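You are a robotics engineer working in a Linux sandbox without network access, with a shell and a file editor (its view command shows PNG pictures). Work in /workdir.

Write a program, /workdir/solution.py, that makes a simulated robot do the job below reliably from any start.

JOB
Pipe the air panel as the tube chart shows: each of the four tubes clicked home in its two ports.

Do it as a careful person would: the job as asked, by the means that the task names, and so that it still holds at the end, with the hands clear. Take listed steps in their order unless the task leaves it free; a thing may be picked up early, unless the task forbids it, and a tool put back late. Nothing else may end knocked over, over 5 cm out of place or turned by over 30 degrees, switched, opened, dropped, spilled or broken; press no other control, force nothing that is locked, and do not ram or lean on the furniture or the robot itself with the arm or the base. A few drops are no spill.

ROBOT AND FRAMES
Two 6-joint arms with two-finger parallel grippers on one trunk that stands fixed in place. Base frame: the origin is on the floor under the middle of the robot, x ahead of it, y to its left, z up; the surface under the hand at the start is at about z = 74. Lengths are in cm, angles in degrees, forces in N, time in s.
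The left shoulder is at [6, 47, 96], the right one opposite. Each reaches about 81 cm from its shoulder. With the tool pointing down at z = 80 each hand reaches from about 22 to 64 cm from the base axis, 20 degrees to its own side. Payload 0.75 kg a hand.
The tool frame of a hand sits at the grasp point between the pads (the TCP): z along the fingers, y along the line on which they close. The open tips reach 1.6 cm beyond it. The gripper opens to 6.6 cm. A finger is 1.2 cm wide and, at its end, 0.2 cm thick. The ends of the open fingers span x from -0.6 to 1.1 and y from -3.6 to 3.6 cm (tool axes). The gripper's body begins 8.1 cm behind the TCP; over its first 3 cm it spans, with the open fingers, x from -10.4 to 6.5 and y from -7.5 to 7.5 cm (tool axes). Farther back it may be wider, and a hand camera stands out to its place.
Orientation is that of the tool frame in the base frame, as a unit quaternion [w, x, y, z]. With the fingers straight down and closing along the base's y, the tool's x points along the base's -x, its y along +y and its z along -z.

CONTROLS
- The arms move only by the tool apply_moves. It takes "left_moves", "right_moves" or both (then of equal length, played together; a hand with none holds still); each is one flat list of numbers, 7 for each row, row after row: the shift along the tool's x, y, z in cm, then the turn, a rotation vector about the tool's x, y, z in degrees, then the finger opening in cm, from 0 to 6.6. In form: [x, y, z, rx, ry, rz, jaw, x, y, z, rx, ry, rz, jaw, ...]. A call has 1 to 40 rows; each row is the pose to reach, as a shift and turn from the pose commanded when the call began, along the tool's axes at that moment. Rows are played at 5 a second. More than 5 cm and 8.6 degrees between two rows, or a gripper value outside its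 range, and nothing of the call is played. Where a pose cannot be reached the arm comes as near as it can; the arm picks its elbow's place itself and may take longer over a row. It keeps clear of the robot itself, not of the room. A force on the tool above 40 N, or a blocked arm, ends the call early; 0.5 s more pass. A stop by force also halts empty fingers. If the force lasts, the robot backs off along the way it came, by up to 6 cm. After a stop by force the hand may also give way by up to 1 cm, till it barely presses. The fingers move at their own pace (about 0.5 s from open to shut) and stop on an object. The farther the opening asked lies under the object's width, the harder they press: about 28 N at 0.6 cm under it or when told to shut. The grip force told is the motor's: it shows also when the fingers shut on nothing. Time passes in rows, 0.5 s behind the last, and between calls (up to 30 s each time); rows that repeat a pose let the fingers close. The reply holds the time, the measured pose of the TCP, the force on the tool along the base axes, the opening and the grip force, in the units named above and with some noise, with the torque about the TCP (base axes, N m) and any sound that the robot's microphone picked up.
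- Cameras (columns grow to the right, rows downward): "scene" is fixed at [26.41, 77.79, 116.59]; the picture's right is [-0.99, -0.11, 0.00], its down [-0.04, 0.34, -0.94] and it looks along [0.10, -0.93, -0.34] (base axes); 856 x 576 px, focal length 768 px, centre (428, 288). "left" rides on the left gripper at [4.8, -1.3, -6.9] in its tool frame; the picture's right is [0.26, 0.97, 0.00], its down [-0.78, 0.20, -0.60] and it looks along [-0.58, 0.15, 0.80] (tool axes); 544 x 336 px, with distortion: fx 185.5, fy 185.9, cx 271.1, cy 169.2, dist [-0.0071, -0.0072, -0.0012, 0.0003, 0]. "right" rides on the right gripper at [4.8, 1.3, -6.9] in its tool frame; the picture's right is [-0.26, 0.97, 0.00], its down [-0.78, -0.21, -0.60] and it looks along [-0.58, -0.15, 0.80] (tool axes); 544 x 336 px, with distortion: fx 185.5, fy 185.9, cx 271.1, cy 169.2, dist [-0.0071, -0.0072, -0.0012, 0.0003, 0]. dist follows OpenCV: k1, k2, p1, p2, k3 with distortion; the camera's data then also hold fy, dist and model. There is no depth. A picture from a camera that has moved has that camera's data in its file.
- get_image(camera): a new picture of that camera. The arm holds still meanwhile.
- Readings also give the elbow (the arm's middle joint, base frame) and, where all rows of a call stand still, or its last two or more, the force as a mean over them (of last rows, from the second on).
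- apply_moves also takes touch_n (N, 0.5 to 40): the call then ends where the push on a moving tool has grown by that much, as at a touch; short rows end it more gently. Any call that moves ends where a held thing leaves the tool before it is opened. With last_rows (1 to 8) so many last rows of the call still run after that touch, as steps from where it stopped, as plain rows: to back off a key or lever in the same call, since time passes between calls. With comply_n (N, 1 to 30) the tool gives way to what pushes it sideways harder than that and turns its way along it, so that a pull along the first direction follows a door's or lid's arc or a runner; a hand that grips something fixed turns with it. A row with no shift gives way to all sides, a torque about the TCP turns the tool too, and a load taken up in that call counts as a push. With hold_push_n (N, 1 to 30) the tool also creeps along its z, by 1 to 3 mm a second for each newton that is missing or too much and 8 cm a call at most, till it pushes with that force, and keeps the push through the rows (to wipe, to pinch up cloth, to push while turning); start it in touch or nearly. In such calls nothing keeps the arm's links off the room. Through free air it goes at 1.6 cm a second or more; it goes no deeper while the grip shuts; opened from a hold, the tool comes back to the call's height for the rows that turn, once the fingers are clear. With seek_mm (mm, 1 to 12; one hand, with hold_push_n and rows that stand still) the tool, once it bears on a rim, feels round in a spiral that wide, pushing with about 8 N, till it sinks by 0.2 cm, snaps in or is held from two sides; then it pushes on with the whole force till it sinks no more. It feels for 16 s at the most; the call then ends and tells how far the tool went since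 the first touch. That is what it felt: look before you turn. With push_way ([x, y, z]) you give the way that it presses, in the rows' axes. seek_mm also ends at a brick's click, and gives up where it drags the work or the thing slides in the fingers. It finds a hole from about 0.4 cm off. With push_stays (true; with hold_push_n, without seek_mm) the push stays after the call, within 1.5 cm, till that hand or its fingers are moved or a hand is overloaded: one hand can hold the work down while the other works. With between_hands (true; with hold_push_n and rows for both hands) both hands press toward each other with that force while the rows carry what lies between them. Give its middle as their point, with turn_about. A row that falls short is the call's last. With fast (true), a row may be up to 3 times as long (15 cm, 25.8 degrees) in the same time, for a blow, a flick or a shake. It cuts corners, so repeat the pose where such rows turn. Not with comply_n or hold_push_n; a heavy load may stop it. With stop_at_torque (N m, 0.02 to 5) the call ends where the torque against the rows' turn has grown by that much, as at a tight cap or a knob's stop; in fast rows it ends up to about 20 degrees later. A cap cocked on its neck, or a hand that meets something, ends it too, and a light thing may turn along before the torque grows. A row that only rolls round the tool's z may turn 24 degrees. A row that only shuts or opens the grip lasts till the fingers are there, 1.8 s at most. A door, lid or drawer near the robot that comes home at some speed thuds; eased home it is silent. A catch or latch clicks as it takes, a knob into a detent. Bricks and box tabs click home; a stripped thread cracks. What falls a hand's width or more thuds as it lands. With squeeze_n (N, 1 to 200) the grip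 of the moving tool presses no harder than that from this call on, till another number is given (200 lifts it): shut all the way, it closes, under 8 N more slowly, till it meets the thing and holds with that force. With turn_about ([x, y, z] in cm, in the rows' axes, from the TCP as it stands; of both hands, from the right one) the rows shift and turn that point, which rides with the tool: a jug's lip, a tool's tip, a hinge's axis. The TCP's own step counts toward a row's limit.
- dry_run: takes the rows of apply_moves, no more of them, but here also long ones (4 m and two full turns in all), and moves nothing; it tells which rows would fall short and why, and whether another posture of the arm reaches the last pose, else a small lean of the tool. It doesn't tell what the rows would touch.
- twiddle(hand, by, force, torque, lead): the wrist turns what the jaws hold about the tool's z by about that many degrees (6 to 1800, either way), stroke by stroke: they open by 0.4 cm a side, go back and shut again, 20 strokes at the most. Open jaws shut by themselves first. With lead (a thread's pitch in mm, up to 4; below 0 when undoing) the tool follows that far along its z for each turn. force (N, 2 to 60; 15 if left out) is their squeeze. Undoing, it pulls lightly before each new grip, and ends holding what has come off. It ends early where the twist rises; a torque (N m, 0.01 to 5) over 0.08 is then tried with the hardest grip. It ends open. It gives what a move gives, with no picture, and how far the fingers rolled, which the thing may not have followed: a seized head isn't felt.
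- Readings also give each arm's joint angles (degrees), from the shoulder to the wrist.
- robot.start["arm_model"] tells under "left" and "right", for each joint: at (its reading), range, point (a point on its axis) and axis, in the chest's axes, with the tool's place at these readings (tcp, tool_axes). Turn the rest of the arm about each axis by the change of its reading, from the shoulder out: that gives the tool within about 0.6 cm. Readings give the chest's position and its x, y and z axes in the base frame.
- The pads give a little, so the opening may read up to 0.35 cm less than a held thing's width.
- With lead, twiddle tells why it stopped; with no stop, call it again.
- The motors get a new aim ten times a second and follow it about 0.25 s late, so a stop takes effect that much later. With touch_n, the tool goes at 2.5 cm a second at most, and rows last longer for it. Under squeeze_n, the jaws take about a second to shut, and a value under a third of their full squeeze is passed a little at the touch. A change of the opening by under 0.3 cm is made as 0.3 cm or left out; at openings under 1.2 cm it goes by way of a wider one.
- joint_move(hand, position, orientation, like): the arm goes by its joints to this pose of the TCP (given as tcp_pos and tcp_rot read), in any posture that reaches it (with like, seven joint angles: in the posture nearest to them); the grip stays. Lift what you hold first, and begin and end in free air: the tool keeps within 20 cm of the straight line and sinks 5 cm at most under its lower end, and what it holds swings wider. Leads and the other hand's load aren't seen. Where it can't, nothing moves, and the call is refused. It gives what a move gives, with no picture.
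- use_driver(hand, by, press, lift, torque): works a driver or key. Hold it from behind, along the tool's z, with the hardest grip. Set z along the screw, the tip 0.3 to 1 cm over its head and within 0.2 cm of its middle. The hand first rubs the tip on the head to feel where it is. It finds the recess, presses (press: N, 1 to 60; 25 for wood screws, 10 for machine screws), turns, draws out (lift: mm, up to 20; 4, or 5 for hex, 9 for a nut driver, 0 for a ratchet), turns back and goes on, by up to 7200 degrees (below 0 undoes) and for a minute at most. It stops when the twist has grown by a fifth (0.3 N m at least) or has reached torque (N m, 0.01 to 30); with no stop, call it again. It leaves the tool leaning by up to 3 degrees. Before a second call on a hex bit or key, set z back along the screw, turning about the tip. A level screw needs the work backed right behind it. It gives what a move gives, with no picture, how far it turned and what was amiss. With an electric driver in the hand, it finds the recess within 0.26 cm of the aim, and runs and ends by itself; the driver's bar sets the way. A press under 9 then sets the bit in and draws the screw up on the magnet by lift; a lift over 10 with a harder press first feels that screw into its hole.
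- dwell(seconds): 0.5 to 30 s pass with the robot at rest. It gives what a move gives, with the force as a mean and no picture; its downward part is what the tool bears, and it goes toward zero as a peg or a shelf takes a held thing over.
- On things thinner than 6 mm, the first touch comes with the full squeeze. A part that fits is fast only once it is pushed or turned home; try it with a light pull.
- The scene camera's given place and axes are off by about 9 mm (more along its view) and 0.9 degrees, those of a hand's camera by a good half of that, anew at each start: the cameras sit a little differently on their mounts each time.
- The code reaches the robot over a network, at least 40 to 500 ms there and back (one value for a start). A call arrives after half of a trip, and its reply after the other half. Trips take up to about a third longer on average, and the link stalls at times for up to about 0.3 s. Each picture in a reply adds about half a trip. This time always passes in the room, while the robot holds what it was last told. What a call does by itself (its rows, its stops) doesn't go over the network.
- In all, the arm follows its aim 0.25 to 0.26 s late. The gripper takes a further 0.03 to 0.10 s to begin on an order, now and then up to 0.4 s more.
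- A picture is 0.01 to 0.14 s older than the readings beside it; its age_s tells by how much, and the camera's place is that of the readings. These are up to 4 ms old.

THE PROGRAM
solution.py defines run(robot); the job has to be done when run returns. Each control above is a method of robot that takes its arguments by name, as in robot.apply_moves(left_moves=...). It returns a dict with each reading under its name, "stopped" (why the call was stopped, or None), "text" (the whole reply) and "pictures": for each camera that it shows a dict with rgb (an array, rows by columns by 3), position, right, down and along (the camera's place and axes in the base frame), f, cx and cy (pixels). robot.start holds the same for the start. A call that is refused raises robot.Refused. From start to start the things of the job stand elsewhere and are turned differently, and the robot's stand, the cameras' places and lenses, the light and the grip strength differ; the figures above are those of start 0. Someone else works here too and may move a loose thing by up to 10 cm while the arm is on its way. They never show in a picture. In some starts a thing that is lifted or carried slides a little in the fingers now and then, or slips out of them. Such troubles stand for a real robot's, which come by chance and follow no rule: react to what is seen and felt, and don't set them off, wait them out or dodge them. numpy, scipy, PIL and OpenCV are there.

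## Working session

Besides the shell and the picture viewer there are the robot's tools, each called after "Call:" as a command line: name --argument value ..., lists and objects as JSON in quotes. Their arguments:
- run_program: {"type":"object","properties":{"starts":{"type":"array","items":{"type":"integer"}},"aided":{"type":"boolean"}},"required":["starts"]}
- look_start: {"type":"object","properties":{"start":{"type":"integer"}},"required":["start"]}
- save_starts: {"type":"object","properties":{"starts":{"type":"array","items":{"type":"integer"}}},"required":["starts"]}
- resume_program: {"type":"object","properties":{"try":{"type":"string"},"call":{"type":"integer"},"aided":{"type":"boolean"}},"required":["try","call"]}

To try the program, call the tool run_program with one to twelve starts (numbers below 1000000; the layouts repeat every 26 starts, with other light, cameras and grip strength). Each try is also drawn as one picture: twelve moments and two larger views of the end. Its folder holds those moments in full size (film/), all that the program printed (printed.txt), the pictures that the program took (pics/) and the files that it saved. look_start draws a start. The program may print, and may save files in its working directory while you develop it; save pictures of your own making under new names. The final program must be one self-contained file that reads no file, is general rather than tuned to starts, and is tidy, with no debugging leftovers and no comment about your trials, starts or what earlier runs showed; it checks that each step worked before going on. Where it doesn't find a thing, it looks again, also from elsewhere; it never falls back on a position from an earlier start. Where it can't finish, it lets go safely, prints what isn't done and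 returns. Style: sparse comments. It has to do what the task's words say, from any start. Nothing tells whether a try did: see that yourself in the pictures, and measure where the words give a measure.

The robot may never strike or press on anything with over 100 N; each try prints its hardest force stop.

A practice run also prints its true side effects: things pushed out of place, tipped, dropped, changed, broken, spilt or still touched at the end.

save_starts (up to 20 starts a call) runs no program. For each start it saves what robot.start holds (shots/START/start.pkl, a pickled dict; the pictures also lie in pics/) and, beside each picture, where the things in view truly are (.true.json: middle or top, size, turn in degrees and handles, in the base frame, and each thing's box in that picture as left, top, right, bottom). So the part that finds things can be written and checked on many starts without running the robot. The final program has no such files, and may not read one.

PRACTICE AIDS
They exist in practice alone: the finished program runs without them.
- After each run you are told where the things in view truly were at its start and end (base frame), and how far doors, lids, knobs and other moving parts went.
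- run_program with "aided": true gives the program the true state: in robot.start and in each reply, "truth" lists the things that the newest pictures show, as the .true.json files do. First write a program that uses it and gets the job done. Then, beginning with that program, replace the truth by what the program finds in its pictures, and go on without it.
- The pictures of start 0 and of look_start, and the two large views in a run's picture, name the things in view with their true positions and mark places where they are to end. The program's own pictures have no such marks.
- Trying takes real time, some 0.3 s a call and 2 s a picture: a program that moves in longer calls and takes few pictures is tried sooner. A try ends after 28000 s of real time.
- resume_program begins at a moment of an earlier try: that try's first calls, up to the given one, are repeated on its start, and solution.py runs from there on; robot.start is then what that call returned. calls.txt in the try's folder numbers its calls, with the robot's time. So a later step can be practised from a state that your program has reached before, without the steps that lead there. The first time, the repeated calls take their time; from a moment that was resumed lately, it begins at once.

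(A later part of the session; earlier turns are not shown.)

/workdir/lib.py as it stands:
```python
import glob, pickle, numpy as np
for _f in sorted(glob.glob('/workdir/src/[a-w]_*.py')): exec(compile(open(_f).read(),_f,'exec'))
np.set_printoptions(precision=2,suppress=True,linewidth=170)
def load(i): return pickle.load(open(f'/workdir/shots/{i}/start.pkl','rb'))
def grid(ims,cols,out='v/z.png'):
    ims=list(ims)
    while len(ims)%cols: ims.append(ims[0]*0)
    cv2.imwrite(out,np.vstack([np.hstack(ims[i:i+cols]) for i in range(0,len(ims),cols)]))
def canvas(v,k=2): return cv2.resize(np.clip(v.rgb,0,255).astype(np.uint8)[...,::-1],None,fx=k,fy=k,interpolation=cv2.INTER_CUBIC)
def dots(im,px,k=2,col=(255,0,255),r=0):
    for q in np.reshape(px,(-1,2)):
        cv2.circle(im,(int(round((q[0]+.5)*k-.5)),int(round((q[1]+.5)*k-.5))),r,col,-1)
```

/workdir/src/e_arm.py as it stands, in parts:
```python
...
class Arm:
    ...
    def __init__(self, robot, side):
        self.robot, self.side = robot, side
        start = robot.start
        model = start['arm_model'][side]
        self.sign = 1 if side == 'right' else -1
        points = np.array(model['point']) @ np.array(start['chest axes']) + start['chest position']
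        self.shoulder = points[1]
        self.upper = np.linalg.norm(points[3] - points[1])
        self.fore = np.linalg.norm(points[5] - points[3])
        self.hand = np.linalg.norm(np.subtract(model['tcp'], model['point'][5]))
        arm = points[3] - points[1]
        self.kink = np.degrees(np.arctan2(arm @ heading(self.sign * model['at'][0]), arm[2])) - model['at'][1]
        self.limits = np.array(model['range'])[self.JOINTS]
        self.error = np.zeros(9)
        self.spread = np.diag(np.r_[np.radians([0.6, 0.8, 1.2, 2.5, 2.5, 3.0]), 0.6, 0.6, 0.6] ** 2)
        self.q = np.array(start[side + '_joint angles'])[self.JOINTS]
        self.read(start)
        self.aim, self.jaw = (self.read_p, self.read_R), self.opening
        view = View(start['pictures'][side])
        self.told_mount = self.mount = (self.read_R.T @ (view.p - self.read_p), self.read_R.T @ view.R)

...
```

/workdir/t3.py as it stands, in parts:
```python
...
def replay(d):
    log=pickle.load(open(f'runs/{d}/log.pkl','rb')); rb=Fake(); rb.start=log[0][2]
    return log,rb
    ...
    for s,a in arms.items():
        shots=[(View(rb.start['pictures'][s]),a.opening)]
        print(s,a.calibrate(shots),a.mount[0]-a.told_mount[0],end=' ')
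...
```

```bash
cd /workdir && cat runs/012_start0/printed.txt runs/012_start0/notes.txt; cat runs/011_start0/notes.txt | cut -c1-260 | head -30; cat runs/009_start0/printed.txt | cut -c1-250
```

```text
3 mean [  56.15   -2.94   84.47   34.49   41.96   80.25   86.09   22.3  -103.04] sd [0.08 0.08 0.07 0.07 0.2  0.32 0.64 0.07 0.44]
lin8 mean [  56.21   -3.02   84.45   34.42   41.99   80.14   85.5    22.26 -102.48] sd [0.06 0.03 0.07 0.04 0.12 0.14 0.56 0.03 0.46]
ease mean [  56.23   -3.04   84.44   34.4    42.     80.18   85.77   22.25 -102.77] sd [0.04 0.03 0.04 0.06 0.09 0.16 0.5  0.16 0.38]
two calls mean [  56.25   -3.09   84.49   34.31   41.93   80.22   85.71   22.39 -102.68] sd [0.06 0.05 0.04 0.04 0.1  0.26 0.71 0.13 0.57]
still [[  56.33   -3.03   84.51   34.25   42.11   79.85   85.33   22.61 -102.38]
 [  56.33   -3.01   84.5    34.27   42.14   79.81   85.33   22.59 -102.36]
 [  56.33   -3.     84.5    34.28   42.15   79.8    85.31   22.59 -102.34]
 [  56.3    -2.98   84.47   34.32   42.16   79.85   85.46   22.55 -102.48]
 [  56.29   -2.97   84.46   34.33   42.17   79.86   85.51   22.53 -102.52]
 [  56.29   -2.96   84.45   34.34   42.19   79.84   85.52   22.53 -102.53]
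 [  56.29   -2.94   84.44   34.35   42.23   79.76   85.33   22.57 -102.43]]
creep [[56.32 -2.91 84.47  0.65 -0.08  0.2   0.31 -0.31 -0.37]
 [56.32 -2.9  84.47  0.69  0.01  0.17  0.33 -0.3  -0.39]
 [56.31 -2.87 84.42  0.7   0.04  0.14  0.21 -0.27 -0.28]
 [56.24 -2.81 84.36  0.66  0.11  0.08  0.31 -0.22 -0.43]
 [56.23 -2.76 84.27  0.64  0.09  0.04 -0.08 -0.11 -0.15]
 [56.14 -2.8  83.98  0.66 -0.01  0.07  0.94 -0.16 -0.71]
 [56.1  -2.72 83.98  0.61  0.07  0.06  0.96 -0.07 -0.79]
 [56.01 -2.59 84.    0.56  0.16 -0.    0.58 -0.13 -0.66]
 [56.02 -2.58 83.84  0.59  0.06  0.01  0.34 -0.06 -0.46]
 [56.03 -2.55 83.87  0.65  0.13  0.03  0.27 -0.13 -0.53]]    want [-0.17  1.21 -1.12] moved [-0.46  1.34 -1.3   0.07 -0.04 -0.09] lag [-0.01  0.18 -0.32] e [-0.29  0.22  0.01]
    want [ 0.3  -0.13  0.19] moved [ 0.04  0.03  0.14 -0.26  0.21  0.43] lag [ 0.56 -1.06  0.56] e [-0.1   0.2   0.17]
    want [ 0.19 -0.11 -0.05] moved [ 0.19 -0.07  0.06 -0.3  -0.    0.19] lag [ 0.56 -1.1  -0.43] e [0.07 0.07 0.16]
    want [ 0.01 -0.04 -0.16] moved [-0.03  0.07 -0.48 -0.64  0.2   0.61] lag [ 0.6  -1.21 -0.11] e [-0.04 -0.04 -0.04]
    want [-0.01 -0.06  0.14] moved [-0.01 -0.08  0.01  1.15  0.01 -0.82] lag [ 0.6  -1.19  0.69] e [-0.12 -0.13 -0.25]
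    want [-0.03  0.01  0.34] moved [-0.02 -0.02  0.32 -0.17 -0.31 -0.25] lag [-0.03 -1.17  0.7 ] e [-0.1   0.07 -0.01]
0 [0.72 0.37 0.28 0.18 0.07 0.31] [-0.03 -1.19 -0.11] [0.56 0.18 0.7 ]
    want [ 0.65 -1.01  0.67] moved [ 0.66 -0.5   0.49 -0.18  0.04  0.28] lag [ 0.56 -1.7   0.88] e [0.06 0.02 0.48]
    want [-0.02 -0.49  0.11] moved [-0.05 -0.52  0.03 -1.1   0.26  1.08] lag [ 0.62 -1.67  0.97] e [0.09 0.02 0.02]
    want [-0.03  0.1  -0.2 ] moved [ 0.02  0.25 -0.27  0.89 -0.34 -0.68] lag [-0.08  0.03 -0.03] e [-0.13 -0.04  0.02]
    want [ 0.04 -0.23  0.33] moved [-0.   -0.12  0.3   0.12  0.25 -0.03] lag [ 0.6  -1.78  1.  ] e [ 0.05 -0.02  0.08]
    want [-0.04 -0.06 -0.01] moved [-0.28 -0.17  0.18 -0.11  0.07  0.23] lag [ 0.16 -1.67  0.83] e [-0.09  0.24  0.02]
    want [ 0.21  0.13 -0.23] moved [ 0.21  0.2  -0.47 -0.91 -0.03  0.38] lag [ 0.6  -0.04  0.21] e [-0.05  0.01  0.02]
1 [1.04 0.48 0.09 0.14 0.09 0.25] [ 0.16 -1.67  0.21] [ 0.6  -0.04  1.  ]
    want [-0.25  0.76 -0.84] moved [-0.12  0.69 -0.9   0.13 -0.11  0.14] lag [0.03 0.04 0.26] e [ 0.03 -0.13 -0.13]
    want [-0.1   0.06  0.09] moved [-0.02  0.14  0.15  1.02 -0.16 -0.87] lag [-0.05 -0.05  0.95] e [-0.01 -0.08  0.03]
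    want [-0.05 -0.13  0.18] moved [-0.09 -0.25  0.59  0.6   0.1  -0.52] lag [-0.02 -1.54  0.54] e [0.12 0.08 0.08]
    want [-0.01  0.13 -0.32] moved [-0.03 -0.01 -0.11 -0.85 -0.16  0.8 ] lag [0.02 0.1  0.05] e [0.05 0.16 0.09]
    want [ 0.09  0.13 -0.33] moved [ 0.18 -0.03  0.06  1.47 -0.04 -1.58] lag [ 0.51  0.25 -0.34] e [ 0.09 -0.07 -0.07]
    want [-0.1   0.12 -0.1 ] moved [-0.03  0.28 -0.33 -1.54  0.11  1.37] lag [-0.08  0.09 -0.11] e [ 0.11 -0.02  0.19]
2 [0.51 0.18 0.09 0.16 0.19 0.13] [-0.08 -1.54 -0.11] [0.51 0.09 0.54]
    want [-0.16  0.78 -0.93] moved [-0.17  0.8  -0.74  0.61  0.04 -0.35] lag [-0.07  0.07 -0.3 ] e [0.06 0.02 0.09]
    want [-0.01 -0.01 -0.11] moved [-0.04  0.03 -0.32 -0.55  0.01  0.38] lag [-0.02  0.04 -0.09] e [-0.07  0.   -0.05]
    want [ 0.04 -0.03  0.11] moved [-0.05  0.03  0.07  0.83  0.11 -0.59] lag [ 0.59 -1.6   0.58] e [-0.09 -0.01 -0.07]
    want [ 0.03 -0.04  0.16] moved [ 0.07 -0.07  0.08 -0.75 -0.18  0.35] lag [ 0.56 -1.57  0.67] e [-0.04  0.04  0.01]
    want [ 0.05 -0.01  0.  ] moved [-0.03 -0.05 -0.04 -0.39  0.16  0.45] lag [ 0.64 -1.52  0.71] e [-0.01  0.04 -0.04]
    want [ 0.03  0.08 -0.08] moved [ 0.14  0.17 -0.1   0.66 -0.02 -0.59] lag [ 0.53 -0.01 -0.06] e [ 0.04 -0.13  0.  ]
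3 [0.45 0.11 0.09 0.11 0.06 0.06] [-0.07 -1.57 -0.06] [ 0.53 -0.01  0.67]
    want [-0.52 -1.54  1.69] moved [-0.67 -1.5   1.67 -0.41 -0.02  0.39] lag [ 0.08 -1.62  0.69] e [-0.08  0.16  0.09]
    want [ 0.16 -0.03 -0.08] moved [ 0.09 -0.18  0.05  0.07  0.07 -0.09] lag [ 0.6  -1.47 -0.19] e [-0.    0.05 -0.09]
[([55.7, -3.0, 80.7], 1, 61.0, [78.6, 82.7])]
[-0.08 -0.08  2.48]
[-0.15  0.08  2.71]
0.57 [([55.7, -3.0, 80.7], 1, 61.0, [78.7, 82.7])]
[-0.02  0.13  2.99] [-0.8  0.8 -1.8] [([55.7, -3.0, 80.8], 1, 61.0, [78.8, 82.8])]
5 [-0.09 -0.08  2.57] [-1.31 -1.9   0.8 ] [0.25, 0.41, 4.48] [0.07, -0.01, 0.07] [] [([55.7, -3.0, 80.8], 1, 61.0, [78.8, 82.8])]
10 [-0.34 -0.09  2.12] [-2.05 -2.07  1.73] [0.5, 1.22, 10.34] [0.06, -0.01, -0.11] [] [([55.6, -3.0, 80.7], 2, 62.0, [78.7, 82.8])]
15 [-0.42 -0.15  2.  ] [-3.06 -3.    2.56] [1.57, 2.24, 17.23] [0.16, -0.09, -0.03] [] [([55.6, -3.0, 80.6], 3, 63.0, [78.6, 82.7])]
20 [-0.52 -0.29  1.57] [-4.39 -3.47  3.22] [1.37, 2.59, 23.59] [0.23, -0.09, -0.03] ['heard: snap'] [([55.6, -3.0, 80.2], 3, 68.0, [78.2, 82.3])]
25 [-0.6  -0.27  1.56] [-5.16 -4.13  3.66] [0.7, 1.64, 33.78] [0.36, -0.06, 0.03] [] [([55.6, -3.0, 80.2], 4, 69.0, [78.2, 82.3])]
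30 [-0.56 -0.24  1.62] [-5.34 -4.67  4.  ] [1.15, 3.02, 40.3] [0.05, -0.04, -0.07] ['stops so far: 1, the hardest at 45 N', 'stopped in row 4 (right hand): the force on the tool passed its limit at 45 N (the readings are from after the stop); the com
```

View /workdir/runs/005_start0/film.png

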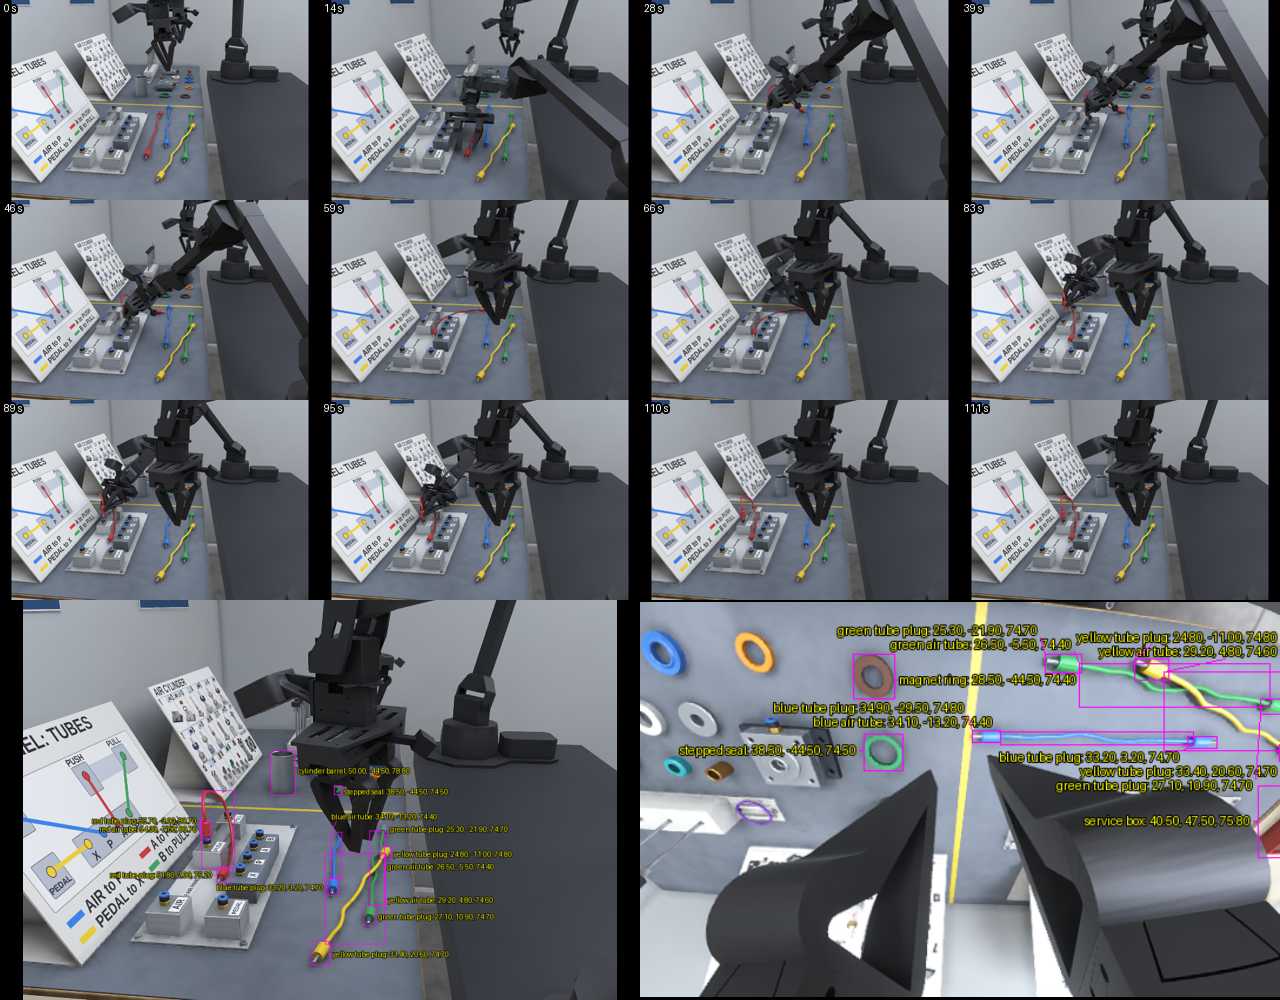

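```bash
cd /workdir && ls -la --time-style=full-iso runs/004_start4 runs/004_start9 runs/004_start24 runs/005_start0 | grep -v pics; tail -3 runs/004_start*/calls.txt | cut -c1-200; tail -2 runs/005_start0/calls.txt | cut -c1-200; df -h /workdir | tail -1; du -sh runs/005_start0; rm -f t2.pkl ba3.pkl
```

```text
runs/004_start24:
total 18164
drwxr-xr-x  4 agent agent     4096 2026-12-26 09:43:13.268921513 +0000 .
drwxr-xr-x 14 agent agent     4096 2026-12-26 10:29:16.197038049 +0000 ..
-rw-r--r--  1 agent agent     1340 1970-01-01 00:00:00.000000000 +0000 calls.txt
drwxr-xr-x  2 agent agent     4096 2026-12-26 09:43:13.256921512 +0000 film
-rw-r--r--  1 agent agent  1452647 1970-01-01 00:00:00.000000000 +0000 film.png
-rw-r--r--  1 agent agent 17105755 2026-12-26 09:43:04.268921133 +0000 log.pkl
-rw-r--r--  1 agent agent     4964 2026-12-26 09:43:04.257509591 +0000 printed.txt
-rw-r--r--  1 agent agent     5627 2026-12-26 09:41:38.239736996 +0000 solution.py

runs/004_start4:
total 18240
drwxr-xr-x  4 agent agent     4096 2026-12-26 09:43:18.100921717 +0000 .
drwxr-xr-x 14 agent agent     4096 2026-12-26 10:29:16.197038049 +0000 ..
-rw-r--r--  1 agent agent     1340 1970-01-01 00:00:00.000000000 +0000 calls.txt
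drwxr-xr-x  2 agent agent     4096 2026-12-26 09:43:18.076921716 +0000 film
-rw-r--r--  1 agent agent  1525662 1970-01-01 00:00:00.000000000 +0000 film.png
-rw-r--r--  1 agent agent 17111399 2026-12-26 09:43:09.792921366 +0000 log.pkl
-rw-r--r--  1 agent agent     5037 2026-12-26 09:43:09.781754502 +0000 printed.txt
-rw-r--r--  1 agent agent     5627 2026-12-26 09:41:38.385070320 +0000 solution.py

runs/004_start9:
total 17124
drwxr-xr-x  4 agent agent     4096 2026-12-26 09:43:08.996921333 +0000 .
drwxr-xr-x 14 agent agent     4096 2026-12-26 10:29:16.197038049 +0000 ..
-rw-r--r--  1 agent agent     1232 1970-01-01 00:00:00.000000000 +0000 calls.txt
drwxr-xr-x  2 agent agent     4096 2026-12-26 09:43:08.984921332 +0000 film
-rw-r--r--  1 agent agent  1500919 1970-01-01 00:00:00.000000000 +0000 film.png
-rw-r--r--  1 agent agent 15993456 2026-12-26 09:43:00.548920976 +0000 log.pkl
-rw-r--r--  1 agent agent     4685 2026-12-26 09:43:00.526017002 +0000 printed.txt
-rw-r--r--  1 agent agent     5627 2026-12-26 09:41:38.190904081 +0000 solution.py

runs/005_start0:
total 24160
drwxr-xr-x  4 agent agent     4096 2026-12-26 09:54:30.324950070 +0000 .
drwxr-xr-x 14 agent agent     4096 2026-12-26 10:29:16.197038049 +0000 ..
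-rw-r--r--  1 agent agent     1214 1970-01-01 00:00:00.000000000 +0000 calls.txt
drwxr-xr-x  2 agent agent     4096 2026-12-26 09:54:30.312950069 +0000 film
-rw-r--r--  1 agent agent  1450758 1970-01-01 00:00:00.000000000 +0000 film.png
-rw-r--r--  1 agent agent 23214791 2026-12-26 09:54:21.332949691 +0000 log.pkl
-rw-r--r--  1 agent agent     5078 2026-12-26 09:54:21.338068216 +0000 notes.txt
-rw-r--r--  1 agent agent        0 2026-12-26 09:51:26.143173317 +0000 printed.txt
-rw-r--r--  1 agent agent    36964 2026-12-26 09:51:25.604279632 +0000 solution.py
57 110.0 s apply_moves
58 110.5 s get_image
/dev/vda        252G  2.7G   79G   4% /
36M	runs/005_start0tail: option used in invalid context -- 3
```

```bash
cd /workdir && python3 - <<'E'
from t3 import *
log,rb=replay('005_start0')
print(log[22][2]['text']); print(log[22][2].keys())
print(log[23][2].keys(), log[23][2]['text'][:600])
print({k:v for k,v in log[23][2]['pictures']['left'].items() if k!='rgb'})
print(rb.start['arm_model']['left'])
E
```

```text
t: 44.9
left_tcp_pos: [45.27, -4.04, 82.69]
left_tcp_rot: [0.409, 0.224, 0.879, -0.103]
left_ft_force: [-1.4, 1.2, 2.5]
left_mean force: [-1.51, 2.04, 7.26]
left_moment: [-0.03, 0.0, 0.02]
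left_opening: 1.35
left_grasp_force: 28.6
left_joint angles: [59.4, 46.7, 0.0, 77.2, -66.4, 25.4, 85.3]
left_elbow: [19.19, 24.71, 112.3]
right_tcp_pos: [27.53, -34.15, 97.72]
right_tcp_rot: [-0.006, -0.206, 0.978, -0.004]
right_ft_force: [1.6, 0.3, 0.0]
right_mean force: [0.54, 0.6, -0.08]
right_moment: [0.0, 0.0, 0.0]
right_opening: 6.59
right_grasp_force: 0.0
right_joint angles: [31.0, -17.5, 0.0, 124.4, -0.2, 74.0, 7.3]
right_elbow: [3.19, -48.7, 126.4]
left joints allow a turn about the tool's z of: [260.0, -90.0]
the left tool went since the first touch: [0.59, -0.14, -0.57]
chest position: [-0.01, -0.02, 96.0]
chest axes: [[1.0, 0.0, 0.0001], [0.0, 1.0, -0.0001], [-0.0001, 0.0001, 1.0]]
stopped in row 10 (left hand): it sank and bears again, or is held from two sides; the commanded pose is now the measured one
dict_keys(['stopped', 'text', 't', 'left_tcp_pos', 'left_tcp_rot', 'left_ft_force', 'left_mean force', 'left_moment', 'left_opening', 'left_grasp_force', 'left_joint angles', 'left_elbow', 'right_tcp_pos', 'right_tcp_rot', 'right_ft_force', 'right_mean force', 'right_moment', 'right_opening', 'right_grasp_force', 'right_joint angles', 'right_elbow', "left joints allow a turn about the tool's z of", 'the left tool went since the first touch', 'chest position', 'chest axes', 'stopped in row 10 (left hand)', 'truth', 'pictures'])
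dict_keys(['stopped', 'text', 'taken', 'truth', 'pictures']) taken
{'position': array([37.24, -1.11, 83.5 ]), 'right': array([ 0.32,  0.93, -0.19]), 'down': array([0.14, 0.16, 0.98]), 'along': array([ 0.94, -0.34, -0.08]), 'f': 185.5, 'cx': 271.1, 'cy': 169.2, 'fy': 185.9, 'dist': array([-0.01, -0.01, -0.  ,  0.  ,  0.  ]), 'model': 'radial', 'age_s': 0.026}
{'at': [50.63, 10.1, 0.0, 80.82, 0.11, 90.37, 50.43], 'range': [[-175.0, 175.0], [-104.0, 70.0], [0.0, 0.0], [2.0, 178.0], [-175.0, 175.0], [-105.0, 126.0], [-175.0, 175.0]], 'point': [[6.0, 47.0, -4.8], [6.0, 47.0, 0.0], [6.0, 47.0, 0.0], [13.06, 38.4, 28.49], [25.74, 22.94, 28.17], [32.09, 15.21, 28.01], [31.92, 15.38, 17.54]], 'axis': [[0.0, 0.0, -1.0], [0.773, 0.6344, 0.0], [0.0, 0.0, 0.0], [0.773, 0.6344, 0.0], [-0.6343, 0.7729, 0.0161], [0.773, 0.6344, -0.0019], [0.0158, -0.0163, 0.9997]], 'slides': [False, False, False, False, False, False, False], 'tcp': [31.78, 15.54, 8.04], 'tool_axes': [[-0.9999, 0.0024, 0.015], [0.0027, 0.9999, 0.0162], [-0.015, 0.0163, -0.9998]]}
```

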